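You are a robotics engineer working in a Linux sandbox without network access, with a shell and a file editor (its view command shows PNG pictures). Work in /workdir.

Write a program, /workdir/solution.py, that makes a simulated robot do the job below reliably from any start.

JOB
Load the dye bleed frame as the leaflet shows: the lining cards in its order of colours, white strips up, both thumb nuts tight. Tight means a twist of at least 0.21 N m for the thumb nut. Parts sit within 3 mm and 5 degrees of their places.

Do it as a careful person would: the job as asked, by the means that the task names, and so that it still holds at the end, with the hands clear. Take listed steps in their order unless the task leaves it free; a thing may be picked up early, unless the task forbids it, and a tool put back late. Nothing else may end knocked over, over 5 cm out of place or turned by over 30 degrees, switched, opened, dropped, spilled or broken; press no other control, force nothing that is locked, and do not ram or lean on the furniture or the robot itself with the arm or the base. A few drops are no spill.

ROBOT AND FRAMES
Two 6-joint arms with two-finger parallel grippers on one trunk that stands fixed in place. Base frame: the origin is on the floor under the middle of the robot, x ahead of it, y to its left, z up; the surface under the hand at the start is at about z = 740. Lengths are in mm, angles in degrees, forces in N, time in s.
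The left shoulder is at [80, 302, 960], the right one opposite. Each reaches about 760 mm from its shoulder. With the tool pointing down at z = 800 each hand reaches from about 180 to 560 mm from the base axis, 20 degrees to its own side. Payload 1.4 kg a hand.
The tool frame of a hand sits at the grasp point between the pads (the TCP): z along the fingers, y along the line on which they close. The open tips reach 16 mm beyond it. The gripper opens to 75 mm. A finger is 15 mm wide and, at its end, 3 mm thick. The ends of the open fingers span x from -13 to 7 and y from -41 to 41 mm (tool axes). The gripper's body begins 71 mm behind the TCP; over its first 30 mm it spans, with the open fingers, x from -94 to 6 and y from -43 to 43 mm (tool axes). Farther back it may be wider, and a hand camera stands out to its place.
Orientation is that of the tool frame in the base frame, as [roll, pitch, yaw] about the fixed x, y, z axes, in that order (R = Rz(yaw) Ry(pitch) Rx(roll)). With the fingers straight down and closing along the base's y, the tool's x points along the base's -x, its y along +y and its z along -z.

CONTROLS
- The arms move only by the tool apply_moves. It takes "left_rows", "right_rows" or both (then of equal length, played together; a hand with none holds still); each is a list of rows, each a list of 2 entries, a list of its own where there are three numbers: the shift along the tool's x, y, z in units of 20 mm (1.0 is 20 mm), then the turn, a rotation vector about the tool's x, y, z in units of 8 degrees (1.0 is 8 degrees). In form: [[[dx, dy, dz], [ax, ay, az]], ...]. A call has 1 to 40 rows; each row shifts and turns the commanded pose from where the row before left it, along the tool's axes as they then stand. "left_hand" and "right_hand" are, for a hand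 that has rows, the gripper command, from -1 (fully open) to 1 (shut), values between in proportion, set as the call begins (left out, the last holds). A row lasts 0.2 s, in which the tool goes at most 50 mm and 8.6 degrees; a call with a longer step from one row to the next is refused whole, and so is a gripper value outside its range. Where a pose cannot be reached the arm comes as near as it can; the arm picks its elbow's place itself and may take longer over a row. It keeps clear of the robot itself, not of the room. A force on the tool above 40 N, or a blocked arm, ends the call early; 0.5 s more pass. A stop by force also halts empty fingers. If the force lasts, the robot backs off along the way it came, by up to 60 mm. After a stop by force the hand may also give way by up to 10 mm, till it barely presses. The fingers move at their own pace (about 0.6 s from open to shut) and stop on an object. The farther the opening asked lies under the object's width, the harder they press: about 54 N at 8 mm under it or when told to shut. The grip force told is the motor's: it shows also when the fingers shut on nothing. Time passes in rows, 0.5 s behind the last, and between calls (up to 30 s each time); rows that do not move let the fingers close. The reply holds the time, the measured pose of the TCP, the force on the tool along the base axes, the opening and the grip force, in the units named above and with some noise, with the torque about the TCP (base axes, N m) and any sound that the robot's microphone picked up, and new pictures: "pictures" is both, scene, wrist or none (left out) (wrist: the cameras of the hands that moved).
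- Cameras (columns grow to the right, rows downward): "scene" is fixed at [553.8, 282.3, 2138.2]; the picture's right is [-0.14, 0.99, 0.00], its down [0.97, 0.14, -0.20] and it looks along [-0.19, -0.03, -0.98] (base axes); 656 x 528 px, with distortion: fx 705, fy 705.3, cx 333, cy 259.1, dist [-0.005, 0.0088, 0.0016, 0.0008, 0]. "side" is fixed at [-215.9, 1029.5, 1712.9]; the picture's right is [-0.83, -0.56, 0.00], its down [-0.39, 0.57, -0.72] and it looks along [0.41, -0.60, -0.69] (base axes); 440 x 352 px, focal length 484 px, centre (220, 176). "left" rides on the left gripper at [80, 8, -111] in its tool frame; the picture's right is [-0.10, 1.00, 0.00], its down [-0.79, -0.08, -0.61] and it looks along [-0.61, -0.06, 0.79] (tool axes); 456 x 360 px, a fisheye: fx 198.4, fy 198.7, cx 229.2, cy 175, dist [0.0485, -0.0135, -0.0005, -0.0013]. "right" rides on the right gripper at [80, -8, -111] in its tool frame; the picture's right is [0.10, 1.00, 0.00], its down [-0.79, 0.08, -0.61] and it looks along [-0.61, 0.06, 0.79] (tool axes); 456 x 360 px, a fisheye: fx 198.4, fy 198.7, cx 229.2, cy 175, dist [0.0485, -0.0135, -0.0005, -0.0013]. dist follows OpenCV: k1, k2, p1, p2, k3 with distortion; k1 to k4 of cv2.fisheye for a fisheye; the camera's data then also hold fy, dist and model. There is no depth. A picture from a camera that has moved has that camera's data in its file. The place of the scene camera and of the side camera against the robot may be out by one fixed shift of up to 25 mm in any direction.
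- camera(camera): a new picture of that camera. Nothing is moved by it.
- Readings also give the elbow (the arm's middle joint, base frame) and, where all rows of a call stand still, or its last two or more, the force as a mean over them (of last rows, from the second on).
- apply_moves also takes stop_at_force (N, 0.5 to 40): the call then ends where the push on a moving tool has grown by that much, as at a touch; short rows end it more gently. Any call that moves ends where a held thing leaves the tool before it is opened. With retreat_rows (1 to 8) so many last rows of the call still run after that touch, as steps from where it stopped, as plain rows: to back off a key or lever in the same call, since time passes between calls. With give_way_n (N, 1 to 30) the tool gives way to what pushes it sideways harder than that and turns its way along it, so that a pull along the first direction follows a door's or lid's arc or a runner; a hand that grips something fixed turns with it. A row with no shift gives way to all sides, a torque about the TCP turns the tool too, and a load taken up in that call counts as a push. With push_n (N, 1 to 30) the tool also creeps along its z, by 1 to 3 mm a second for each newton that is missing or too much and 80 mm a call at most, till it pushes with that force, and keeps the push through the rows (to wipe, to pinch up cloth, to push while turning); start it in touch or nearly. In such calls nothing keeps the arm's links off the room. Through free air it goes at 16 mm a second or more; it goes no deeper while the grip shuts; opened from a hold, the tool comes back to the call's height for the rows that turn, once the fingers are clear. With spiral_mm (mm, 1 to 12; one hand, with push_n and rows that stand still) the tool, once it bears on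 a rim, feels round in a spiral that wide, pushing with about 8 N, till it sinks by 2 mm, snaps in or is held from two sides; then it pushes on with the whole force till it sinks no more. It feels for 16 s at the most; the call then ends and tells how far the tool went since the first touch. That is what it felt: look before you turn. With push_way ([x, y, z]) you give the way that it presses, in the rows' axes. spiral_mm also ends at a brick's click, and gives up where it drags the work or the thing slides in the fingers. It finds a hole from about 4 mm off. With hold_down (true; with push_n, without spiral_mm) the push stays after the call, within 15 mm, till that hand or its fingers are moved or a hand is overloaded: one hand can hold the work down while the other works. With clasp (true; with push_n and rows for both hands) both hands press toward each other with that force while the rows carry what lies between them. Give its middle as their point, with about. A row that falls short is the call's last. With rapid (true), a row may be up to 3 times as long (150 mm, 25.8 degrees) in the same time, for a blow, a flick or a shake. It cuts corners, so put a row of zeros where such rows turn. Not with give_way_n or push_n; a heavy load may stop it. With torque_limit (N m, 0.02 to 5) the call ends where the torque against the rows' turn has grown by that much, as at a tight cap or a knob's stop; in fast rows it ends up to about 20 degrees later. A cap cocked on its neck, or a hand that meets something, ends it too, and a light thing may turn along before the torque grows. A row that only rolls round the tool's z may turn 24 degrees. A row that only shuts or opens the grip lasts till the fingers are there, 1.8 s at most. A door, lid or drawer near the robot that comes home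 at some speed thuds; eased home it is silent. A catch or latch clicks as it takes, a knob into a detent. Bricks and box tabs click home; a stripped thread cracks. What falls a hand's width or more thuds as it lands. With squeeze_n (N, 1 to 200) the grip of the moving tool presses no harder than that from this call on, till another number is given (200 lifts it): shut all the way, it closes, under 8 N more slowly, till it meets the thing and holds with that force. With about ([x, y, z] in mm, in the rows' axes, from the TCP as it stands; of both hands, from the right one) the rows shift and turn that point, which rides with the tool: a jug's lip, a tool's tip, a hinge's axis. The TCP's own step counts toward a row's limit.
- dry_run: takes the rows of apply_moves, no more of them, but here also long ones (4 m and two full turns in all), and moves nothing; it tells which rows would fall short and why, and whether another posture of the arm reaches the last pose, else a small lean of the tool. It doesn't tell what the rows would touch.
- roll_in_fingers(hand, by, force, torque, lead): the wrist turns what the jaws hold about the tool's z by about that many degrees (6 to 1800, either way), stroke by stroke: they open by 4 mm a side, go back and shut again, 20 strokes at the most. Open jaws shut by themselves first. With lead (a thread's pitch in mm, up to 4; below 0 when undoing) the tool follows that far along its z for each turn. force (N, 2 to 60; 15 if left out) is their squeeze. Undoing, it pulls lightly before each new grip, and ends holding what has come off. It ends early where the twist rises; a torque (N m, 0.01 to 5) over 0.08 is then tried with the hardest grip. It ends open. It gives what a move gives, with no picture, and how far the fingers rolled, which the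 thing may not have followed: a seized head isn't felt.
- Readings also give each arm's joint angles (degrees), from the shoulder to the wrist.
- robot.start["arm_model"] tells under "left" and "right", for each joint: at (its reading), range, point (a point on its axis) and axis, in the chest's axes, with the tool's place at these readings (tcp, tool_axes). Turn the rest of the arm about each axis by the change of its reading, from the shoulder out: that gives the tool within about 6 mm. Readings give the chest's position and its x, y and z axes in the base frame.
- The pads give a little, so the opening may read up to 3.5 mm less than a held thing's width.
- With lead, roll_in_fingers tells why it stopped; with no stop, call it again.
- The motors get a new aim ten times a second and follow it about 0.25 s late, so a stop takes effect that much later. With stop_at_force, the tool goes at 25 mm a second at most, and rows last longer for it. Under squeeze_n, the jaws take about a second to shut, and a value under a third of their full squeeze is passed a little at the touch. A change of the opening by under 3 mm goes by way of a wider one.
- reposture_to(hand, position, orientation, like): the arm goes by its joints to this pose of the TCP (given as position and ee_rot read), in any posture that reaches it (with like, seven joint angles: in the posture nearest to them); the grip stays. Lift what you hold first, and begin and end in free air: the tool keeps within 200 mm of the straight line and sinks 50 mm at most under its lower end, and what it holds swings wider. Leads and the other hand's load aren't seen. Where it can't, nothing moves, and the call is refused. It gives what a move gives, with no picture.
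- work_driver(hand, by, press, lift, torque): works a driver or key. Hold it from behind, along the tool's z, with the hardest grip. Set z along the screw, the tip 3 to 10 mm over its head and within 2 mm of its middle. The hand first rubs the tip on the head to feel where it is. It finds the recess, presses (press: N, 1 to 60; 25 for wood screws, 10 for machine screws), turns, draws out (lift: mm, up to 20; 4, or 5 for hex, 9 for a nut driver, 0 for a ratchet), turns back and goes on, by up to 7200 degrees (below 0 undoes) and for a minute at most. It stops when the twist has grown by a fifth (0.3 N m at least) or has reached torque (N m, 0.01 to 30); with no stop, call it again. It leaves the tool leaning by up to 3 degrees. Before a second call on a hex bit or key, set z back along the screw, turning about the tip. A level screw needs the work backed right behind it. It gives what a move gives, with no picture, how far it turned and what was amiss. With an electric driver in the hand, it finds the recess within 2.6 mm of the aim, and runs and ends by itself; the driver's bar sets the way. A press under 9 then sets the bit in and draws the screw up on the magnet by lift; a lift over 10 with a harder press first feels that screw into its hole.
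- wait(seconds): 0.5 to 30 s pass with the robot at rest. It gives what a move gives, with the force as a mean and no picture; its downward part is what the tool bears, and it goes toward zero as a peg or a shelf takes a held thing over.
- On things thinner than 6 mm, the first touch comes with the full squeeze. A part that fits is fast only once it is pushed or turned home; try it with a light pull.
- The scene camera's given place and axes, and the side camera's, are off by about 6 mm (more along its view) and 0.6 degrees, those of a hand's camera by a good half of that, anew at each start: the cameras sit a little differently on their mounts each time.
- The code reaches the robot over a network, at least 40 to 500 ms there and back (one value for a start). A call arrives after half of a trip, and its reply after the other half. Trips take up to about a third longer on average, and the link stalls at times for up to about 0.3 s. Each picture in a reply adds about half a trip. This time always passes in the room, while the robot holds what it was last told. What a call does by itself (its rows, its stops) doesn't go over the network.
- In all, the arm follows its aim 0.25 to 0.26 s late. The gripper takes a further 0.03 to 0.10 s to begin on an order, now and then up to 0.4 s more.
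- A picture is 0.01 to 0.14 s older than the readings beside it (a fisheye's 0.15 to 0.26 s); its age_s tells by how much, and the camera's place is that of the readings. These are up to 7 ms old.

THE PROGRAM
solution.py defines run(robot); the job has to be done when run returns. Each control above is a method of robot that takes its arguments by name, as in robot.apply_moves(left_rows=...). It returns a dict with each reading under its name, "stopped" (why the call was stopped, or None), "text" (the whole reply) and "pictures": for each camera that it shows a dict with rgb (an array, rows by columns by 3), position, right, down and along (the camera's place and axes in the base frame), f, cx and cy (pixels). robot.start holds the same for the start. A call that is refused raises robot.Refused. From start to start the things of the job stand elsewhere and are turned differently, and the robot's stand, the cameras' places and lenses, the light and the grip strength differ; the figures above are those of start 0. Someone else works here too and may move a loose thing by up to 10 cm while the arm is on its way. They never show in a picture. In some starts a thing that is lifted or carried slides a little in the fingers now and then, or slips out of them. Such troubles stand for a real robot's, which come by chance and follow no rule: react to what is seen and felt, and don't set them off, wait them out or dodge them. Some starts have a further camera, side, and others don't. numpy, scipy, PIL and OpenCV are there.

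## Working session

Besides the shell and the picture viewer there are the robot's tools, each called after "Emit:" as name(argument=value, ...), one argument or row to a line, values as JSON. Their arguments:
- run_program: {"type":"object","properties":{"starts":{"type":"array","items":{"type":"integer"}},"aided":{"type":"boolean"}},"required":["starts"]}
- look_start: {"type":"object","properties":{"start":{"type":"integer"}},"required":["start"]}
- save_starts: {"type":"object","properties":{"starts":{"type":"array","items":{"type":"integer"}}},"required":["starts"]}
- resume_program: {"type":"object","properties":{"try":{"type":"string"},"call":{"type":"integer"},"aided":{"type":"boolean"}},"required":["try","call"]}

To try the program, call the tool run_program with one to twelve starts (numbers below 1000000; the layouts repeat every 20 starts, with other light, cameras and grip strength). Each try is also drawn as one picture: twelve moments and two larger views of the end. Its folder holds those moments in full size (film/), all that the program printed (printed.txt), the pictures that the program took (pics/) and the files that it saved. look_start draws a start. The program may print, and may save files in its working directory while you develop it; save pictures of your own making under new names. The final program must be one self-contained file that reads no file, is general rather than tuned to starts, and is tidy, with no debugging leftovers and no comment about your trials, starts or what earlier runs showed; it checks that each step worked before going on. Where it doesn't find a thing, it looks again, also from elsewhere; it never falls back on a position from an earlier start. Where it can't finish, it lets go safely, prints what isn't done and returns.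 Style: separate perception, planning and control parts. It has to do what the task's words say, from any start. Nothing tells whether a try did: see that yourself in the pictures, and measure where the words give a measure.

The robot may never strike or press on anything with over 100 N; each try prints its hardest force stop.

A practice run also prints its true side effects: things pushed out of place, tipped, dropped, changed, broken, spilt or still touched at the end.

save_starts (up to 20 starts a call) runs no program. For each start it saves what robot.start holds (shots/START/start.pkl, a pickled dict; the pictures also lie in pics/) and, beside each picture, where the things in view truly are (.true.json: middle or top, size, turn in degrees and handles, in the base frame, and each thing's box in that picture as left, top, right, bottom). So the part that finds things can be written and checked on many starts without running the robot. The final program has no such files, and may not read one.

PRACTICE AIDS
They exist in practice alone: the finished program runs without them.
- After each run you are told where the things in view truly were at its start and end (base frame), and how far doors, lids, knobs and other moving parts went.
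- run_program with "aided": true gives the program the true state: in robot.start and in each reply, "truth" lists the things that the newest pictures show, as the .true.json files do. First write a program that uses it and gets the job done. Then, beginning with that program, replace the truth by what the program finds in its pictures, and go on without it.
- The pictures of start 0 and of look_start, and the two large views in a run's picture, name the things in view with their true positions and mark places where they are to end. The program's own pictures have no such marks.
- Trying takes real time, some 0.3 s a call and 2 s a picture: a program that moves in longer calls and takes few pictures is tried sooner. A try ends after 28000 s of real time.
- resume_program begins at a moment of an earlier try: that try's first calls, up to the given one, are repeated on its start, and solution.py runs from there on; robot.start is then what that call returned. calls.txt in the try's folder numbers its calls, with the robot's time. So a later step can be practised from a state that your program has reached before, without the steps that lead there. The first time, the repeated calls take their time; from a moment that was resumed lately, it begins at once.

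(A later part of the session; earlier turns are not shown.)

```bash
cd /workdir && cat src/40_edges.py src/42_spotting.py
```

```text
# ======================================================================================
# Perception: pictures, and the fitting of outlines to their edges.
# ======================================================================================

EDGE_NOISE = 0.45
FAINTEST_EDGE = 0.03
LEAST_SUPPORT = 0.55


class View:
    """A picture with its camera's pose. `blind` marks the pixels that are to be ignored, `dark`
    those in which anything shows lighter than its background."""

    def __init__(self, picture, pose, blind=None):
        self.picture, self.pose = picture, pose
        self.rgb = picture["rgb"]
        self.light = cv2.GaussianBlur((self.rgb.astype(np.float32) / 255) ** 2.2, (0, 0), 0.6)
        self.dark = np.zeros(self.rgb.shape[:2], bool)
        self.blind = self.dark if blind is None else blind

    def tints(self):
        return tint_shares(self)

    def project(self, points):
        return project(self.picture, apply(inv(self.pose), points))

    def shows(self, pixels):
        rows, columns = self.blind.shape
        u, v = np.moveaxis(np.round(pixels).astype(int), -1, 0)
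        inside = (u >= 3) & (u < columns - 3) & (v >= 3) & (v < rows - 3)
        return inside & ~self.blind[np.clip(v, 0, rows - 1), np.clip(u, 0, columns - 1)]

    def covered(self, shapes):
        """The pixels that some (solids, pose) pairs cover."""
        mask = np.zeros(self.blind.shape, np.uint8)
        for solids, pose in shapes:
            for solid in solids:
                pixels = self.project(apply(pose, solid.corners()))
                cv2.fillConvexPoly(mask, cv2.convexHull(np.round(pixels).astype(np.int32)), 1)
        return mask > 0

    def without(self, shapes):
        """The same view, blind to what the shapes hide."""
        view = copy.copy(self)
        view.blind = self.blind | self.covered(shapes)
        return view

    def against(self, holes):
        """The same view, knowing of some dark holes and blind to their rims."""
        view = copy.copy(self)
        view.dark = self.covered(holes)
        view.blind = self.blind | (cv2.dilate(view.dark.astype(np.uint8), np.ones((5, 5), np.uint8)) > view.dark)
        return view

    def within(self, corners):
        """The same view, blind to what lies outside the convex hull of some points."""
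        view, mask = copy.copy(self), np.zeros(self.blind.shape, np.uint8)
        cv2.fillConvexPoly(mask, cv2.convexHull(np.round(self.project(corners)).astype(np.int32)), 1)
        view.blind = self.blind | (cv2.dilate(mask, np.ones((7, 7), np.uint8)) == 0)
        return view

    def contrast(self, pixels, normals, offsets, tones):
        """The change of light across edges, sampled along their normals at the given offsets."""
        across = np.r_[offsets - 0.5, offsets + 0.5]
        values = sample(self.light, pixels[:, None] + across[None, :, None] * normals[:, None])
        inner, outer = np.split(values, 2, axis=1)
        size = norm(inner - outer, axis=2)
        right_way = (inner - outer).sum(axis=2) * tones[:, None] >= 0
        return size * right_way, np.sqrt((inner + outer).mean(axis=2).clip(0) + 0.04)

    def edges(self, pixels, normals, tones, radius):
        """Where edges lie along each normal, and how strong they are (0 where there is none)."""
        offsets, (u, v) = np.arange(-radius - 0.5, radius + 0.51, 0.25), np.round(pixels).astype(int).T
        tones = np.where(self.dark[v, u], 1, tones)
        size, level = self.contrast(pixels, normals, offsets, tones)
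        before, here, after = size[:, :-4], size[:, 2:-2], size[:, 4:]
        peak = (here >= size[:, 1:-3]) & (here > size[:, 3:-1]) & (before > 0) & (after > 0)
        refined = 0.25 * (after - before) / np.maximum(2 * here - before - after, 1e-6)
        strength = here / level[:, 2:-2]
        return offsets[2:-2] + refined.clip(-0.3, 0.3), strength * (peak & (strength > FAINTEST_EDGE))


def camera_pose(picture):
    return np.vstack([np.column_stack([picture[name] for name in ("right", "down", "along", "position")]), [0, 0, 0, 1]])


def project(picture, points):
    """Pixels of points that are given in the camera's axes."""
    x, y, z = np.moveaxis(points, -1, 0)
    k = picture.get("dist", np.zeros(5))
    if picture.get("model") == "fisheye":
        radius = np.hypot(x, y) + 1e-9
        angle = np.minimum(np.arctan2(radius, z), 1.4)
        scale = angle * np.polyval([k[3], k[2], k[1], k[0], 1.0], angle ** 2) / radius
        x, y = x * scale, y * scale
    else:
        x, y = x / np.maximum(z, 1.0), y / np.maximum(z, 1.0)
        square = np.minimum(x * x + y * y, 2.0)
        scale = np.polyval([k[4], k[1], k[0], 1.0], square)
        x, y = (x * scale + 2 * k[2] * x * y + k[3] * (square + 2 * x * x),
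                y * scale + k[2] * (square + 2 * y * y) + 2 * k[3] * x * y)
    return np.stack([picture["f"] * x + picture["cx"], picture.get("fy", picture["f"]) * y + picture["cy"]], -1)


def sample(image, pixels, interpolation=cv2.INTER_CUBIC):
    return cv2.remap(image, pixels.astype(np.float32), None, interpolation, borderMode=cv2.BORDER_REPLICATE)


def hand_mask(picture, mount, opening):
    """The pixels of a hand camera's picture that show the hand itself, or nothing."""
    mask = np.zeros(picture["rgb"].shape[:2], np.uint8)
    finger = np.vstack([FINGER_OUTLINE, FINGER_ROOT]) + [0, opening / 2, 0]
    for sign in (1, -1):
        corners = project(picture, apply(inv(mount), finger * [1, sign, 1]))
        cv2.fillPoly(mask, [np.round(corners).astype(np.int32)], 1)
    mask[int(project(picture, apply(inv(mount), [0, 0, -52]))[1]):] = 1
    rows, columns = np.indices(mask.shape)
    mask[np.hypot(columns - picture["cx"], rows - picture["cy"]) > 1.1 * picture["f"]] = 1
    return cv2.dilate(mask, np.ones((7, 7), np.uint8)) > 0


def visible_outline(view, solids, pose, others=()):
    """The outline of the solids without what they, other (solids, pose) pairs or the hand hide."""
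    eye = apply(inv(pose), view.pose[:3, 3])
    outline = np.vstack([solid.outline(eye) for solid in solids])
    outline = outline[view.shows(view.project(apply(pose, outline[:, :3])))]
    for group, place, margin in [(solids, pose, -0.3)] + [(*other, 1.2) for other in others]:
        into = inv(place) @ pose
        points, viewer = apply(into, outline[:, :3]), apply(into, eye)
        hidden = np.zeros(len(outline), bool)
        for solid in group:
            hidden |= hides(solid, viewer, points, margin)
        outline = outline[~hidden]
    return outline


def in_picture(view, outline, pose):
    """Pixels of an outline, and the normals that point out of the solid."""
    pixels = view.project(apply(pose, outline[:, :3]))
    along = unit(view.project(apply(pose, outline[:, :3] + 0.1 * outline[:, 3:6])) - pixels)
    return pixels, np.c_[-along[:, 1], along[:, 0]]


def search(view, solids, pose, ranges, others=(), pivot=ORIGIN):
    """The pose, among all combinations of six ranges of steps, whose outline meets most edges."""
    outline = visible_outline(view, solids, pose, others)
    if len(outline) < 6:
        return pose
    outline = outline[::1 + len(outline) // 150]
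    _, normals = in_picture(view, outline, pose)
    smooth = cv2.GaussianBlur(np.sqrt(view.light), (0, 0), 0.9)
    slopes = [cv2.Sobel(smooth, cv2.CV_32F, *order, scale=1 / 8) for order in ((1, 0), (0, 1))]
    shifts = np.array(list(itertools.product(*ranges[:3])), float)
    best_score, best = -np.inf, pose
    for turns in itertools.product(*ranges[3:]):
        turned = motion(np.r_[ORIGIN, turns], pivot)
        pixels = view.project(apply(pose, apply(turned, outline[:, :3])[None] + shifts[:, None]))
        du, dv = (sample(slope, pixels, cv2.INTER_LINEAR) for slope in slopes)
        across = du * normals[:, :1] + dv * normals[:, 1:]
        along = du * normals[:, 1:] - dv * normals[:, :1]
        size = norm(across, axis=2) * (across.sum(axis=2) * outline[:, 6] <= 0)
        size = (size - norm(along, axis=2)).clip(0)
        scores = (size / (size + 0.04) * view.shows(pixels)).mean(axis=1)
        if scores.max() > best_score:
            best_score, best = scores.max(), pose @ shift(*shifts[scores.argmax()]) @ turned
    return best


class Fit:
    """A fitted pose, the share of the outline that has an edge, the evidence that speaks for it
    (clear edges less missing ones), and the edges' information."""

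    def __init__(self, pose, support=0.0, evidence=0.0, information=None):
        self.pose, self.support, self.evidence, self.information = pose, support, evidence, information


def fit(view, solids, pose, spread, others=(), expected=None, radii=(3.0, 2.0, 1.25, 1.25), pivot=ORIGIN):
    """Moves the outline onto the picture's edges; `spread` ties its six freedoms to `expected`."""
    expected = pose if expected is None else expected
    stiffness = np.diag(1 / np.square(np.asarray(spread, float)))
    for radius in radii:
        outline = visible_outline(view, solids, pose, others)
        if len(outline) < 6:
            return Fit(pose)
        pixels, normals = in_picture(view, outline, pose)
        effects = np.column_stack([
            ((view.project(apply(pose @ motion(step, pivot), outline[:, :3])) - pixels) * normals).sum(axis=1)
            for step in 0.01 * np.eye(6)]) / 0.01
        offsets, strengths = view.edges(pixels, normals, outline[:, 6], radius)
        strayed, change, rows = as_step(inv(expected) @ pose, pivot), np.zeros(6), np.arange(len(outline))
        for scale in radius * np.array([0.7, 0.5, 0.35, 0.35]):
            misses = offsets - (effects @ change)[:, None]
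            chosen = (np.sqrt(strengths) * np.exp(-(misses / radius) ** 2)).argmax(axis=1)
            miss, strength = misses[rows, chosen], strengths[rows, chosen]
            weights = strength / (strength + 0.04) / (1 + (miss / scale) ** 2) ** 2 / EDGE_NOISE ** 2
            information = effects.T @ (weights[:, None] * effects)
            change = np.linalg.solve(information + stiffness,
                                     effects.T @ (weights * offsets[rows, chosen]) - stiffness @ strayed)
        pose = pose @ motion(change, pivot)
    met, clarity = (strength > 0) & (np.abs(miss) < 0.7), strength / (strength + 0.04) * np.exp(-(miss / 0.8) ** 2)
    return Fit(pose, met.mean(), np.sum(clarity - 0.3), information)


class Fingers:
    """The outline of both fingers at some opening."""

    planes = None

    def __init__(self, opening):
        corners = FINGER_OUTLINE + [0, opening / 2, 0]
        one = np.vstack([line(start, end, -1, trim=0.8) for start, end in zip(corners[:-1], corners[1:])])
        self.edges = np.vstack([one, reversed_outline(one * [1, -1, 1, 1, -1, 1, 1])])

    def outline(self, eye):
        return self.edges


def measure_mount(picture, side, opening):
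    """The hand camera's true pose in the tool frame, from where it sees the fingers."""
    view, fingers = View(picture, np.eye(4)), [Fingers(opening)]
    nominal = inv(camera_mount(side))
    start = search(view, fingers, nominal, [span(9), span(9), span(5, 5), [0], [0], [0]])
    found = fit(view, fingers, start, [4, 4, 4, 0.3, 0.3, 0.3], expected=nominal, radii=(5, 4, 3, 2, 1.25, 1.25))
    return inv(found.pose), found.support


# ======================================================================================
# Perception: spotting things by their colours, in a picture redrawn as seen from above.
# ======================================================================================

# Each tint as log(red / green), log(blue / green) and log(brightness / the bench's).
PALETTE = [("bench", -0.75, 0.28, 0.0), ("bench", -0.42, 0.20, 0.2), ("bench", -0.85, 0.30, -0.4),
           ("tan", 0.02, -0.16, 0.25), ("tan", 0.04, -0.20, -0.1), ("tan", 0.05, -0.22, -0.4), ("tan", 0.28, -0.17, -0.4),
           ("pale", -0.03, -0.03, 0.45), ("pale", -0.06, 0.01, 0.0),
           ("dark", -0.05, 0.03, -0.8), ("dark", -0.45, 0.22, -0.8),
           ("yellow", 0.15, -0.58, 0.0), ("yellow", 0.12, -0.45, -0.5), ("yellow", 0.02, -0.33, 0.5),
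           ("red", 0.62, 0.02, -0.55), ("green", -0.52, -0.36, -0.55), ("purple", 0.24, 0.48, -0.75)]
TINTS = sorted({entry[0] for entry in PALETTE})
MIXTURES = {"filled": set(TINTS) - {"bench"}, "plain": {"pale", "tan"}, "bright": {"pale", "tan", "yellow"},
            "steel": {"pale", "dark"}, "not steel": set(TINTS) - {"pale", "dark"}}
SHADING = {"pale": 0.6, "dark": -0.6}


def tint_shares(view):
    """For each tint and mixture, a one in the pixels whose colour is nearest to it, and as "shade"
    the logarithm of the brightness."""
    red, green, blue = np.moveaxis(cv2.GaussianBlur(view.rgb.astype(np.float32), (0, 0), 0.6) + 4, -1, 0)
    colour = np.log(np.dstack([red / green, blue / green, 0.3 * red + 0.59 * green + 0.11 * blue]))
    bench = colour[(blue > 1.5 * red) & (green > 1.2 * red) & (blue > 70)]
    _, cast, brightness = np.median(bench, axis=0) - PALETTE[0][1:] if len(bench) > 500 else (0, 0, np.log(140))
    colour -= np.float32([0, np.clip(cast, -0.06, 0.06), brightness])
    nearest = np.argmin([norm((colour - entry[1:]) * [1, 1, 0.4], axis=2) for entry in PALETTE], axis=0)
    labels = np.array([TINTS.index(entry[0]) for entry in PALETTE])[nearest]
    shares = {tint: (labels == index).astype(np.float32) for index, tint in enumerate(TINTS)}
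    mixtures = {name: sum(shares[tint] for tint in tints) for name, tints in MIXTURES.items()}
    return dict(shares, **mixtures, shade=colour[..., 2])


class Chart:
    """A view's tints on a square grid that lies in the x-y plane of a pose."""

    def __init__(self, view, pose, half_size, cell):
        self.view, self.cell = view, cell
        self.points = apply(pose, grid(*half_size, cell))
        self.pixels = view.project(self.points)
        self.seen = view.shows(self.pixels)

    def share(self, tint):
        return sample(self.view.tints[tint], self.pixels, cv2.INTER_LINEAR) * self.seen

    def bench_outline(self):
        """The corners of the convex hull of what shows of the bench."""
        bare = cv2.morphologyEx((self.share("bench") > 0.5).astype(np.uint8), cv2.MORPH_OPEN, np.ones((7, 7)))
        return cv2.convexHull(self.points[bare > 0, :2].astype(np.float32))[:, 0]


def grid(half_x, half_y, cell):
    x, y = span(half_x, cell), span(half_y, cell)
    return np.dstack(np.meshgrid(x, y, indexing="ij") + (np.zeros((len(x), len(y))),))


def depth_within(corners, points):
    """How far points lie inside a convex outline."""
    along = unit(np.roll(corners, -1, axis=0) - corners)
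    inward = np.c_[-along[:, 1], along[:, 0]]
    return (points[..., :2] @ inward.T - (corners * inward).sum(axis=1)).min(axis=-1)


def stencils(solids, yaw, cell):
    """Weights for the mean over each tint of a thing, and for the mean over a band around it."""
    radius = max(solid.reach for solid in solids) + 5 * cell + 4
    points = apply(turn(z=-yaw), grid(radius, radius, cell))
    painted = np.full(points.shape[:2], "", object)
    for solid in solids:
        if solid.tint:
            painted[solid.covers(points)] = solid.tint
    distance = cv2.distanceTransform((painted == "").astype(np.uint8), cv2.DIST_L2, 3) * cell
    areas = {tint: painted == tint for tint in set(painted.ravel()) - {""}}
    areas["around"] = (distance > 1.5 * cell) & (distance < 3 * cell + 4)
    return {name: (area / area.sum()).astype(np.float32) for name, area in areas.items()}


def spot(view, kind, centre, half_size, cell, count=1, allowed=None):
    """The best matches of a kind of thing that lies at the height of `centre`: (score, pose)."""
    chart, body = Chart(view, shift(*centre[:2], centre[2] + kind.face), half_size, cell), kind.solids[0]
    shares = {solid.tint: chart.share(solid.tint) for solid in kind.solids if solid.tint}
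    shade = chart.share("shade").clip(-1.0, 0.6)
    best, best_yaw = np.zeros(shade.shape), np.zeros(shade.shape)
    for yaw in [0.0] if kind.is_round else np.arange(0.0, kind.period, 4.0):
        weights = stencils(kind.solids, yaw, cell)
        around = weights.pop("around")
        score = mean_by(shares[body.tint] + SHADING.get(body.tint, 0.0) * shade, weights.pop(body.tint) - around)
        for tint, inside in weights.items():
            score *= 0.3 + 0.7 * np.sqrt(mean_by(shares[tint], inside).clip(0))
        best_yaw[score > best] = yaw
        best = np.maximum(best, score)
    if allowed is not None:
        best *= allowed(chart.points)
    found = []
    for _ in range(count):
        at = np.unravel_index(best.argmax(), best.shape)
        found.append((best[at], lying(*chart.points[at][:2], best_yaw[at], centre[2] - BENCH)))
        best[norm(chart.points - chart.points[at], axis=2) < max(0.9 * kind.width, body.reach)] = 0
    return found


def mean_by(image, weights):
    return cv2.filter2D(image, -1, weights, borderType=cv2.BORDER_CONSTANT)
```

```bash
cd /workdir && cat src/45_calibration.py src/47_world.py
```

```text
# ======================================================================================
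# Perception: the arm's own errors, from things of known shape that lie still on the bench.
# ======================================================================================

JOINT_PLAY = np.array([0.2, 0.1, 0.1, 0.15, 0.25, 0.15])


class Calibration:
    """By how much an arm's joint readings are off, and where its camera truly sits."""

    def __init__(self, side):
        self.side, self.done = side, False
        self.offsets, self.mount = np.zeros(6), camera_mount(side)
        self.mount_steps, self.sightings = [], []

    def tool(self, joints):
        return forward(self.side, joints + self.offsets)

    def joints(self, pose):
        return inverse(self.side, pose) - self.offsets

    def finger_mount(self):
        step = np.median(self.mount_steps, axis=0) if self.mount_steps else np.zeros(6)
        return camera_mount(self.side) @ motion(step)

    def see_fingers(self, picture, opening):
        mount, support = measure_mount(picture, self.side, opening)
        if support > LEAST_SUPPORT:
            self.mount_steps.append(as_step(inv(camera_mount(self.side)) @ mount))
        if not self.sightings:
            self.mount = self.finger_mount()

    def add(self, thing, joints, view, found):
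        """Notes a fit of a thing, weighted by its edges and by the play of the joints."""
        effects = joint_effects(self.side, joints + self.offsets, found.pose[:3, 3])
        effects = np.kron(np.eye(2), found.pose[:3, :3].T) @ effects * JOINT_PLAY
        covariance = (inv(found.information + 1e-3 * np.eye(6)) + effects @ effects.T
                      + np.diag([0.3, 0.3, 0.4, 0.1, 0.1, 0.1]) ** 2)
        self.sightings.append((thing, joints, inv(view.pose) @ found.pose, np.linalg.cholesky(inv(covariance)).T))

    def solve(self, expected, doubt):
        """Updates the errors, given the things' rough poses; gives their poses and each look's misfit."""
        spread = np.r_[[1.5] * 6, 0.25, 0.25, 0.3, 0.15, 0.15, 0.15, [doubt, doubt, doubt / 5] * len(expected)]
        by_fingers = self.finger_mount()

        def unpack(x):
            poses = {thing: pose @ shift(*step[:2]) @ turn(z=step[2])
                     for (thing, pose), step in zip(expected.items(), x[12:].reshape(-1, 3))}
            return x[:6], turn(*x[9:12]) @ by_fingers @ shift(*x[6:9]), poses

        def misfits(x):
            offsets, mount, poses = unpack(x)
            return np.concatenate([x / spread] + [
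                weight @ as_step(inv(forward(self.side, joints + offsets) @ mount @ seen) @ poses[thing])
                for thing, joints, seen, weight in self.sightings])

        result = least_squares(misfits, np.zeros(len(spread)), loss="soft_l1", f_scale=2.0, x_scale=spread, max_nfev=60)
        self.offsets, self.mount, poses = unpack(result.x)
        return poses, norm(result.fun[len(spread):].reshape(-1, 6), axis=1)

    def refine(self, expected, doubt):
        """Solves for the errors without the looks that disagree; gives the poses of the things seen."""
        while True:
            poses, misfits = self.solve({thing: expected[thing] for thing, *_ in self.sightings}, doubt)
            if misfits.max() < 8 or len(misfits) < 3:
                return poses
            del self.sightings[misfits.argmax()]


def camera_error(view, seen, known):
    """The change of a fixed camera's pose that takes things from where it saw them to where they are."""
    before, after = (np.vstack([apply(poses[thing], thing.kind.solids[0].corners()) for thing in known])
                     for poses in (seen, known))

    def misfits(step):
        pixels = project(view.picture, apply(inv(view.pose @ motion(step)), after))
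        return np.r_[(pixels - view.project(before)).ravel() / 2, step / [15, 15, 15, 0.6, 0.6, 0.6]]

    return motion(least_squares(misfits, np.zeros(6), loss="soft_l1").x)


# ======================================================================================
# Perception: what lies where on the bench, and what the leaflet says.
# ======================================================================================

BENCH_MIDDLE, BENCH_EXTENT = np.array([470.0, 0.0, BENCH]), (330, 900)
CLEAR_MATCH = 0.6


class Trouble(Exception):
    """Something is not as it should be."""


def spot_leaflet(view):
    """The leaflet's pose, from its foot: a wide filled strip with bare bench before and beside it."""
    chart = Chart(view, shift(*BENCH_MIDDLE), (400, 900), 4)
    filled, seen, found = chart.share("filled"), chart.seen.astype(np.float32), []
    for yaw in span(12, 3):
        x, y, _ = np.moveaxis(apply(turn(z=-yaw), grid(100, 280, 4)), -1, 0)
        beyond = np.abs(y) - LEAFLET.width / 2
        areas = [(x > 0) & (x < 40) & (beyond < 0), (x < 0) & (x > -20) & (beyond < 0),
                 (x > 0) & (x < 24) & (beyond > 10) & (beyond < 40)]
        strip, front, flanks = (mean_by(filled, weights) / mean_by(seen, weights).clip(0.5)
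                                for weights in ((area / area.sum()).astype(np.float32) for area in areas))
        score = (strip - front - 0.5 * flanks) * (chart.points[..., 0] > 500)
        at = np.unravel_index(score.argmax(), score.shape)
        found.append((score[at], lying(*chart.points[at][:2], yaw)))
    return max(found, key=lambda match: match[0])[1] @ turn(y=-LEAFLET_SLOPE) @ shift(x=LEAFLET_HEIGHT / 2)


def read_leaflet(view, pose):
    """The cards' colours in the order of the leaflet's pictures, or None if it cannot be read."""
    chart = Chart(view, pose, (135, 205), 2)
    colour = np.log(sample(view.rgb, chart.pixels, cv2.INTER_LINEAR) + 8.0)
    hue = (colour[..., [0, 2]] - colour[..., [1]]).astype(np.float32)
    hue -= np.median(hue[chart.seen], axis=0) if chart.seen.any() else 0
    places = {}
    for name, red, blue, _ in PALETTE:
        if name in CARDS and name not in places:
            way = unit(np.array([red, blue]))
            purity = (hue @ way - 1.5 * np.abs(hue @ [-way[1], way[0]])).clip(0) * chart.seen
            patches = cv2.blur(purity, (15, 7))
            if patches.max() < 0.05:
                return None
            places[name] = apply(inv(pose), chart.points[np.unravel_index(patches.argmax(), patches.shape)])
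    if chart.seen[len(chart.seen) // 3:-10].mean() < 0.97:
        return None
    top = max(place[0] for place in places.values())
    return sorted(places, key=lambda name: (round((top - places[name][0]) / LEAFLET_ROW), -places[name][1]))


class Thing:
    """`view` is the view in which it was spotted, if any."""

    def __init__(self, kind, pose, view=None):
        self.kind, self.pose, self.view = kind, pose, view

    @property
    def shape(self):
        return self.kind.solids, self.pose


class World:
    """The things on the bench, and the parts that are built in, with their poses on the base."""

    def __init__(self):
        self.outline = self.leaflet = None
        self.fixtures, self.loose, self.built = [], [], []
        self.full_sockets, self.drawn_trays, self.misses = list(PIN_SOCKETS), [], []

    # ---- what is known

    @property
    def base(self):
        return next((thing for thing in self.fixtures if thing.kind is BASE), None)

    @property
    def trays(self):
        return [thing for thing in self.fixtures if thing.kind is not BASE]

    def lacking(self, kind):
        """How many things of a kind are not accounted for."""
        known = [thing.kind for thing in self.fixtures + self.loose] + [built for built, _ in self.built]
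        return max(0, KIT[FALLEN_PIN if kind is PIN else kind] - sum(is_same_part(kind, other) for other in known))

    def stack(self, deck):
        return [(kind.solids, deck @ seat) for kind, seat in self.built]

    def posts(self, deck):
        """What stands up from a base with the given pose, and so may hide a part."""
        return [(SHANKS, deck)] + [(kind.solids, deck @ seat) for kind, seat in self.built if kind in (PIN, NUT)]

    def shapes(self, but=None):
        things = [thing for thing in [self.leaflet] + self.fixtures + self.loose if thing and thing is not but]
        return [thing.shape for thing in things] + (self.stack(self.base.pose) if self.built else [])

    def shapes_near(self, thing):
        return [shape for shape in self.shapes(thing) if norm((shape[1] - thing.pose)[:2, 3]) < 200]

    def lying_on(self, tray):
        return [thing for thing in self.loose if tray.kind.solids[0].covers(apply(inv(tray.pose), thing.pose[:3, 3]))]

    def drawable_tray(self, thing):
        """The tray with rails that a part lies on, unless it has been drawn nearer before."""
        for tray in self.trays:
            if (tray.kind is TRAY and thing in self.lying_on(tray)
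                    and all(norm(tray.pose[:2, 3] - place) > 150 for place in self.drawn_trays)):
                return tray
        return None

    def rested(self, thing, pose):
        """The pose in which a part comes to rest on what lies beneath it, from near a given one."""
        body, level = thing.kind.solids[0], levelled(pose)
        feet = grid(*np.abs(body.corners()[:, :2]).max(axis=0) - 4.5, 2.5).reshape(-1, 3)
        bearers = self.fixtures + [other for other in self.loose if other.kind in LAYERS and thing.kind not in LAYERS]
        shapes = [bearer.shape for bearer in bearers] + (self.stack(self.base.pose) if self.built else [])
        floor = floor_under(apply(level, feet), shapes, height_of(pose) + 20)
        plane = np.c_[np.ones(len(feet)), feet[:, :2]]
        limits = [(None, None)] + [(-0.7, 0.7) if np.ptp(along) else (0, 0) for along in feet.T[:2]]
        height, slope_x, slope_y = linprog([1, 0, 0], -plane, -floor, bounds=limits).x
        return levelled(pose, height) @ turn(*np.degrees(np.arctan([slope_y, -slope_x])))

    # ---- changes

    def move(self, thing, pose):
        """Gives a thing a new pose; a tray takes along what lies on it."""
        for rider in self.lying_on(thing) if thing in self.trays else []:
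            rider.pose = pose @ inv(thing.pose) @ rider.pose
        thing.pose = pose

    def take(self, thing):
        self.loose.remove(thing)
        for tray in self.trays if thing.kind is PIN else []:
            place = apply(inv(tray.pose), thing.pose[:3, 3])[:2]
            self.full_sockets = [socket for socket in self.full_sockets if norm(place - socket) > 15]

    def put(self, kind, pose):
        self.loose.append(Thing(FALLEN_PIN, pose @ turn(z=90)) if kind is PIN_BY_ENDS else Thing(kind, pose))

    def misses_at(self, pose):
        return sum(norm(place - pose[:2, 3]) < 15 for place in self.misses)

    def miss(self, thing):
        """Notes that a part was not there; a standing pin is only given up the second time."""
        if thing.kind is not PIN or self.misses_at(thing.pose):
            self.take(thing)
        self.misses.append(thing.pose[:2, 3])

    def place_pins(self):
        """Puts the pins that stand in their tray's sockets where the tray has them."""
        self.loose = [thing for thing in self.loose if thing.kind is not PIN or height_of(thing.pose) < 1]
        for tray in self.trays:
            if tray.kind is PIN_TRAY:
                self.loose += [Thing(PIN, tray.pose @ shift(*socket, TRAY_FLOOR)) for socket in self.full_sockets]

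    # ---- finding things

    def survey(self, view):
        """Finds everything anew, as far as a picture of the whole bench shows it."""
        self.outline = Chart(view, shift(*BENCH_MIDDLE), BENCH_EXTENT, 4).bench_outline()
        self.leaflet = Thing(LEAFLET, spot_leaflet(view))
        view = view.within(np.c_[self.outline, np.full(len(self.outline), BENCH)]).without([self.leaflet.shape])
        for thing in self.fixtures:
            self.follow(view.without([other.shape for other in self.fixtures if other is not thing]), thing)
        self.loose = [thing for thing in self.loose if thing.kind is PIN
                      or (thing.kind in PARTS and not view.shows(view.project(thing.pose[:3, 3])))]
        self.add_from(view, KIT)

    def follow(self, view, thing):
        """Brings a fixture's pose up to date, if the view shows it well."""
        bare = Kind(thing.kind.name, thing.kind.solids[:1], thing.kind.face, thing.kind.width)
        score, pose = spot_near(view, Thing(bare, thing.pose), 130)
        if score > CLEAR_MATCH:
            thing.pose, thing.view = levelled(fit_level(view, thing.kind, pose, 4, []).pose, 0.0), view

    def add_from(self, view, kinds):
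        """Adds the lacking things of some kinds that a view shows on the bench or on the trays."""
        for kind in kinds:
            if self.lacking(kind) and kind in FIXTURES:
                self.fixtures += self.spot(view.without([thing.shape for thing in self.fixtures]), kind, 0.0)
            elif self.lacking(kind) and self.base:
                known = [thing.shape for thing in [self.base] + self.loose] + self.stack(self.base.pose)
                for part in self.spot(view.without(known), kind, RAIL_TOP * (kind in LAYERS + [WASHER])):
                    part.pose = self.rested(part, along_sight(view, part.pose, height_of(self.rested(part, part.pose))))
                    self.loose.append(part)
            self.place_pins()

    def spot(self, view, kind, height):
        """The likeliest things of a kind that lie at some height, judged by their colours and edges."""
        def allowed(points):
            eye, local = (apply(inv(self.leaflet.pose), where) for where in (view.pose[:3, 3], points.reshape(-1, 3)))
            hidden = hides(LEAFLET.solids[0], eye, local, 0.0).reshape(points.shape[:2])
            return ~hidden & (depth_within(self.outline, points) > kind.width / 2 - 25)

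        count, cell, matches = self.lacking(kind), 1.5 if kind.width < 30 else 4 if kind is TRAY else 3, []
        for score, pose in spot(view, kind, BENCH_MIDDLE + height * UP, BENCH_EXTENT, cell, count + 5, allowed):
            found, score = fit_level(view, kind, pose, 4, []), score * 0.8 ** self.misses_at(pose)
            if is_likely(kind, score, found.support):
                matches.append((score * (0.2 + found.support), Thing(kind, levelled(found.pose, height), view)))
        return [thing for _, thing in sorted(matches, key=lambda match: -match[0])[:count]]

    def add_from_frame(self, view, deck, kind):
        """Adds a lacking small part that lies loose on the base or on the top plate."""
        if not self.lacking(kind):
            return
        if kind is PIN:
            view = view.without([(grown(solids), pose) for solids, pose in self.posts(deck)])
            starts = [search(view, FALLEN_PIN.solids, deck @ shift(z=DECK) @ turn(z=yaw),
                             [span(50, 2.5), span(62, 1.5), [0], [0], [0], [0]]) for yaw in range(0, 180, 4)]
            found = max((fit_level(view, FALLEN_PIN, start, 4, []) for start in starts), key=lambda one: one.evidence)
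            kind, likely = FALLEN_PIN, found.support > 0.7 and found.evidence > 12
        else:
            top = next(deck @ seat @ shift(z=built.face) for built, seat in self.built if built is TOP_PLATE)
            view = view.without([shape for shape in self.stack(deck) if height_of(shape[1]) > height_of(top) - 1])
            score, pose = spot_near(view, Thing(kind, top), 60)
            found = fit_level(view, kind, pose, 4, self.posts(deck))
            likely = is_likely(kind, score, found.support)
        if likely:
            self.loose.append(Thing(kind, levelled(found.pose), view))

    def is_filled(self, view, deck, kind, seat):
        """Whether a part shows in its seat; a thumb nut may stand anywhere on its thread."""
        seat, leeway = deck @ seat, {PIN: 6.0, NUT: 14.0}.get(kind, 3.5)
        found = fit_seated(view, kind, seat, self.posts(deck) + [(BASE.solids, deck)] * (kind is PIN))
        miss = as_step(inv(seat) @ along_sight(view, found.pose, max(height_of(seat), height_of(found.pose))))
        sits = np.abs(miss[:2]).max() < 3.5 and miss[2] < leeway and norm(miss[3:5]) < 6
        if kind in LAYERS:
            return sits and found.support > 0.6 and card_showing(view, seat @ shift(z=kind.face)) is (
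                kind if kind in CARDS.values() else None)
        return sits and found.support > 0.45 and found.evidence > 0

    def locate(self, view, thing, doubt, hidden_by=()):
        """The fit of a thing, sought by its edges near its pose, then by its colours within `doubt`."""
        kind, sag = thing.kind, 4.5 if thing.kind in LAYERS else 2.0
        others = [([solid for solid in solids if height_of(pose) + solid.top > height_of(thing.pose) + 1], pose)
                  for solids, pose in self.shapes_near(thing)] + list(hidden_by)
        found = fit_level(view, kind, thing.pose, min(doubt, 10.0), others, sag)
        if doubt > 10 and found.support < 0.75 and kind.solids[0].tint:
            second = fit_level(view, kind, spot_near(view.without(hidden_by), thing, doubt)[1], 7, others, sag)
            found = max(found, second, key=lambda one: one.support)
        return found if found.support > LEAST_SUPPORT else None

    def locate_base(self, view, doubt, hidden_by=()):
        """The base's pose as a hand sees it just now."""
        found = self.locate(view, self.base, doubt, hidden_by)
        if not found:
            raise Trouble("the base is not where it was")
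        self.base.pose = levelled(found.pose, 0.0)
        return found.pose

    def sight(self, view, thing, rough):
        """The fit of a big thing in all six freedoms; `rough` while the arm's errors are unknown."""
        kind, others = thing.kind, self.shapes_near(thing)
        _, start = spot_near(view, thing, 90 if rough else 25)
        steps = [span(16, 2), span(16, 2), span(14, 7)] if rough else [span(7.5, 1.5), span(7.5, 1.5), span(4, 4)]

        def riders(pose):
            return [(solids, pose @ inv(thing.pose) @ place) for solids, place in others]

        fits = []
        for yaw in np.arange(0, kind.period, 180):
            pose = search(view, kind.solids, start @ turn(z=yaw), steps + [[0], [0], span(4, 2)], riders(start))
            fits.append(fit(view, kind.solids, pose, [20, 20, 10, 4, 4, 10], riders(pose), radii=(5, 4, 3, 2, 1.25, 1.25)))
        found = max(fits, key=lambda one: one.support)
        return found if found.support > LEAST_SUPPORT else None


def is_likely(kind, score, support):
    """Whether a thing is there, given the match of its colours and the support of its edges."""
    return score * (0.2 + support) > 0.4 or (kind is NUT and score > 0.2 and support > 0.75)


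def floor_under(points, shapes, below):
    """The height of the highest of the shapes under each point, of those that stay below some height."""
    heights = np.zeros(len(points))
    for solids, pose in shapes:
        local = apply(inv(pose), points)
        for solid in solids:
            if height_of(pose) + solid.top < below:
                heights = np.maximum(heights, solid.covers(local) * (height_of(pose) + solid.top))
    return heights


def grown(rods):
    return [Rod(rod.radius + 1.5, rod.bottom, rod.top + 1.5, *rod.centre) for rod in rods]


def along_sight(view, pose, height):
    """A pose moved along the line of sight to some height."""
    sight = pose[:3, 3] - view.pose[:3, 3]
    return shift(*sight * (height - height_of(pose)) / sight[2]) @ pose


def spot_near(view, thing, doubt):
    """The best match of a thing's colours within `doubt` mm of its own pose: (score, pose)."""
    kind, size = thing.kind, doubt + thing.kind.solids[0].reach + 25
    (score, pose), = spot(view, kind, thing.pose[:3, 3], (size, size), min(size / 70, kind.width / 7), 1,
                          lambda points: norm(points[..., :2] - thing.pose[:2, 3], axis=-1) < doubt)
    back = yaw_of(thing.pose) - yaw_of(pose)
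    return score, pose @ turn(z=back if kind.is_round else back - wrap(back, 180))


def card_showing(view, face):
    """The card whose colour shows on the upper face of the stack, if any."""
    chart = Chart(view, face, (30, 22), 2)
    shares = {card: chart.share(colour).sum() / (chart.seen.sum() + 1) for colour, card in CARDS.items()}
    card = max(shares, key=shares.get)
    return card if shares[card] > 0.3 else None


def fit_level(view, kind, pose, doubt, others, sag=0.1):
    """The fit of a lying thing whose place is known to within `doubt` mm, its height to about `sag`."""
    steps, yaws = span(doubt, max(1.0, doubt / 7)), span(0 if kind.is_round else 4, 2)
    heights = np.arange(-3, 10, 3) if sag > 3 else [0]
    start = search(view, kind.solids, pose, [steps, steps, heights, [0], [0], yaws], others)
    tilt = 0.5 if tilt_of(pose) < 2 else 3.0
    return fit(view, kind.solids, start, [6, 6, sag, tilt, tilt, 0.01 if kind.is_round else 4], others)


def fit_seated(view, kind, seat, others):
    """The fit of a part at or somewhat above its seat."""
    start = search(view, kind.solids, seat, [span(1), span(1), np.arange(-2, 16, 0.5), [0], [0], [0]], others)
    return fit(view, kind.solids, start, [1, 1, 3, 2, 2, 0.01 if kind.is_round else 1.5], others)


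def fit_held(view, kind, pose, others):
    """Two fits of a part in the fingers: where it was, and where it has slid or swung to (or None)."""
    pivot, spin = min(kind.face, HANDLING[kind].tips + 5) * UP, 0.01 if kind.is_round else 1.0
    steady = fit(view, kind.solids, pose, [1.0, 0.5, 0.4 if kind is PIN else 1.0, 1.2, 1.3, spin], others, pivot=pivot)
    best, best_evidence = None, steady.evidence + 2
    if kind is PIN:
        starts, spread, penalty = [pose @ shift(z=z) for z in np.arange(-16, 6, 1.5)], [0.3, 0.5, 1, 1.2, 0.3, spin], 0.25
    else:
        ranges = [[span(2.4, 0.6), [0], np.arange(-7, 2.1), [0], span(10, 1), [0]]]
        ranges += [[span(9, 1.5), span(1.5, 1.5), span(7.5, 1.5), [0], span(30, 2), [0]]] * int(steady.support < 0.7)
        starts = [search(view, kind.solids, steady.pose, steps, others, pivot) for steps in ranges]
        spread, penalty = [1.0, 0.5, 1.0, 1.2, 2.0, spin], 0.6
    for start in starts:
        found = fit(view, kind.solids, start, spread, others, radii=(2, 1.25, 1.25), pivot=pivot)
        step = as_step(inv(steady.pose) @ found.pose, pivot)
        evidence = found.evidence - penalty * norm(step[:3]) - 0.25 * abs(step[4])
        if evidence > best_evidence and found.support > LEAST_SUPPORT:
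            best, best_evidence = found, evidence
    return steady, best
```

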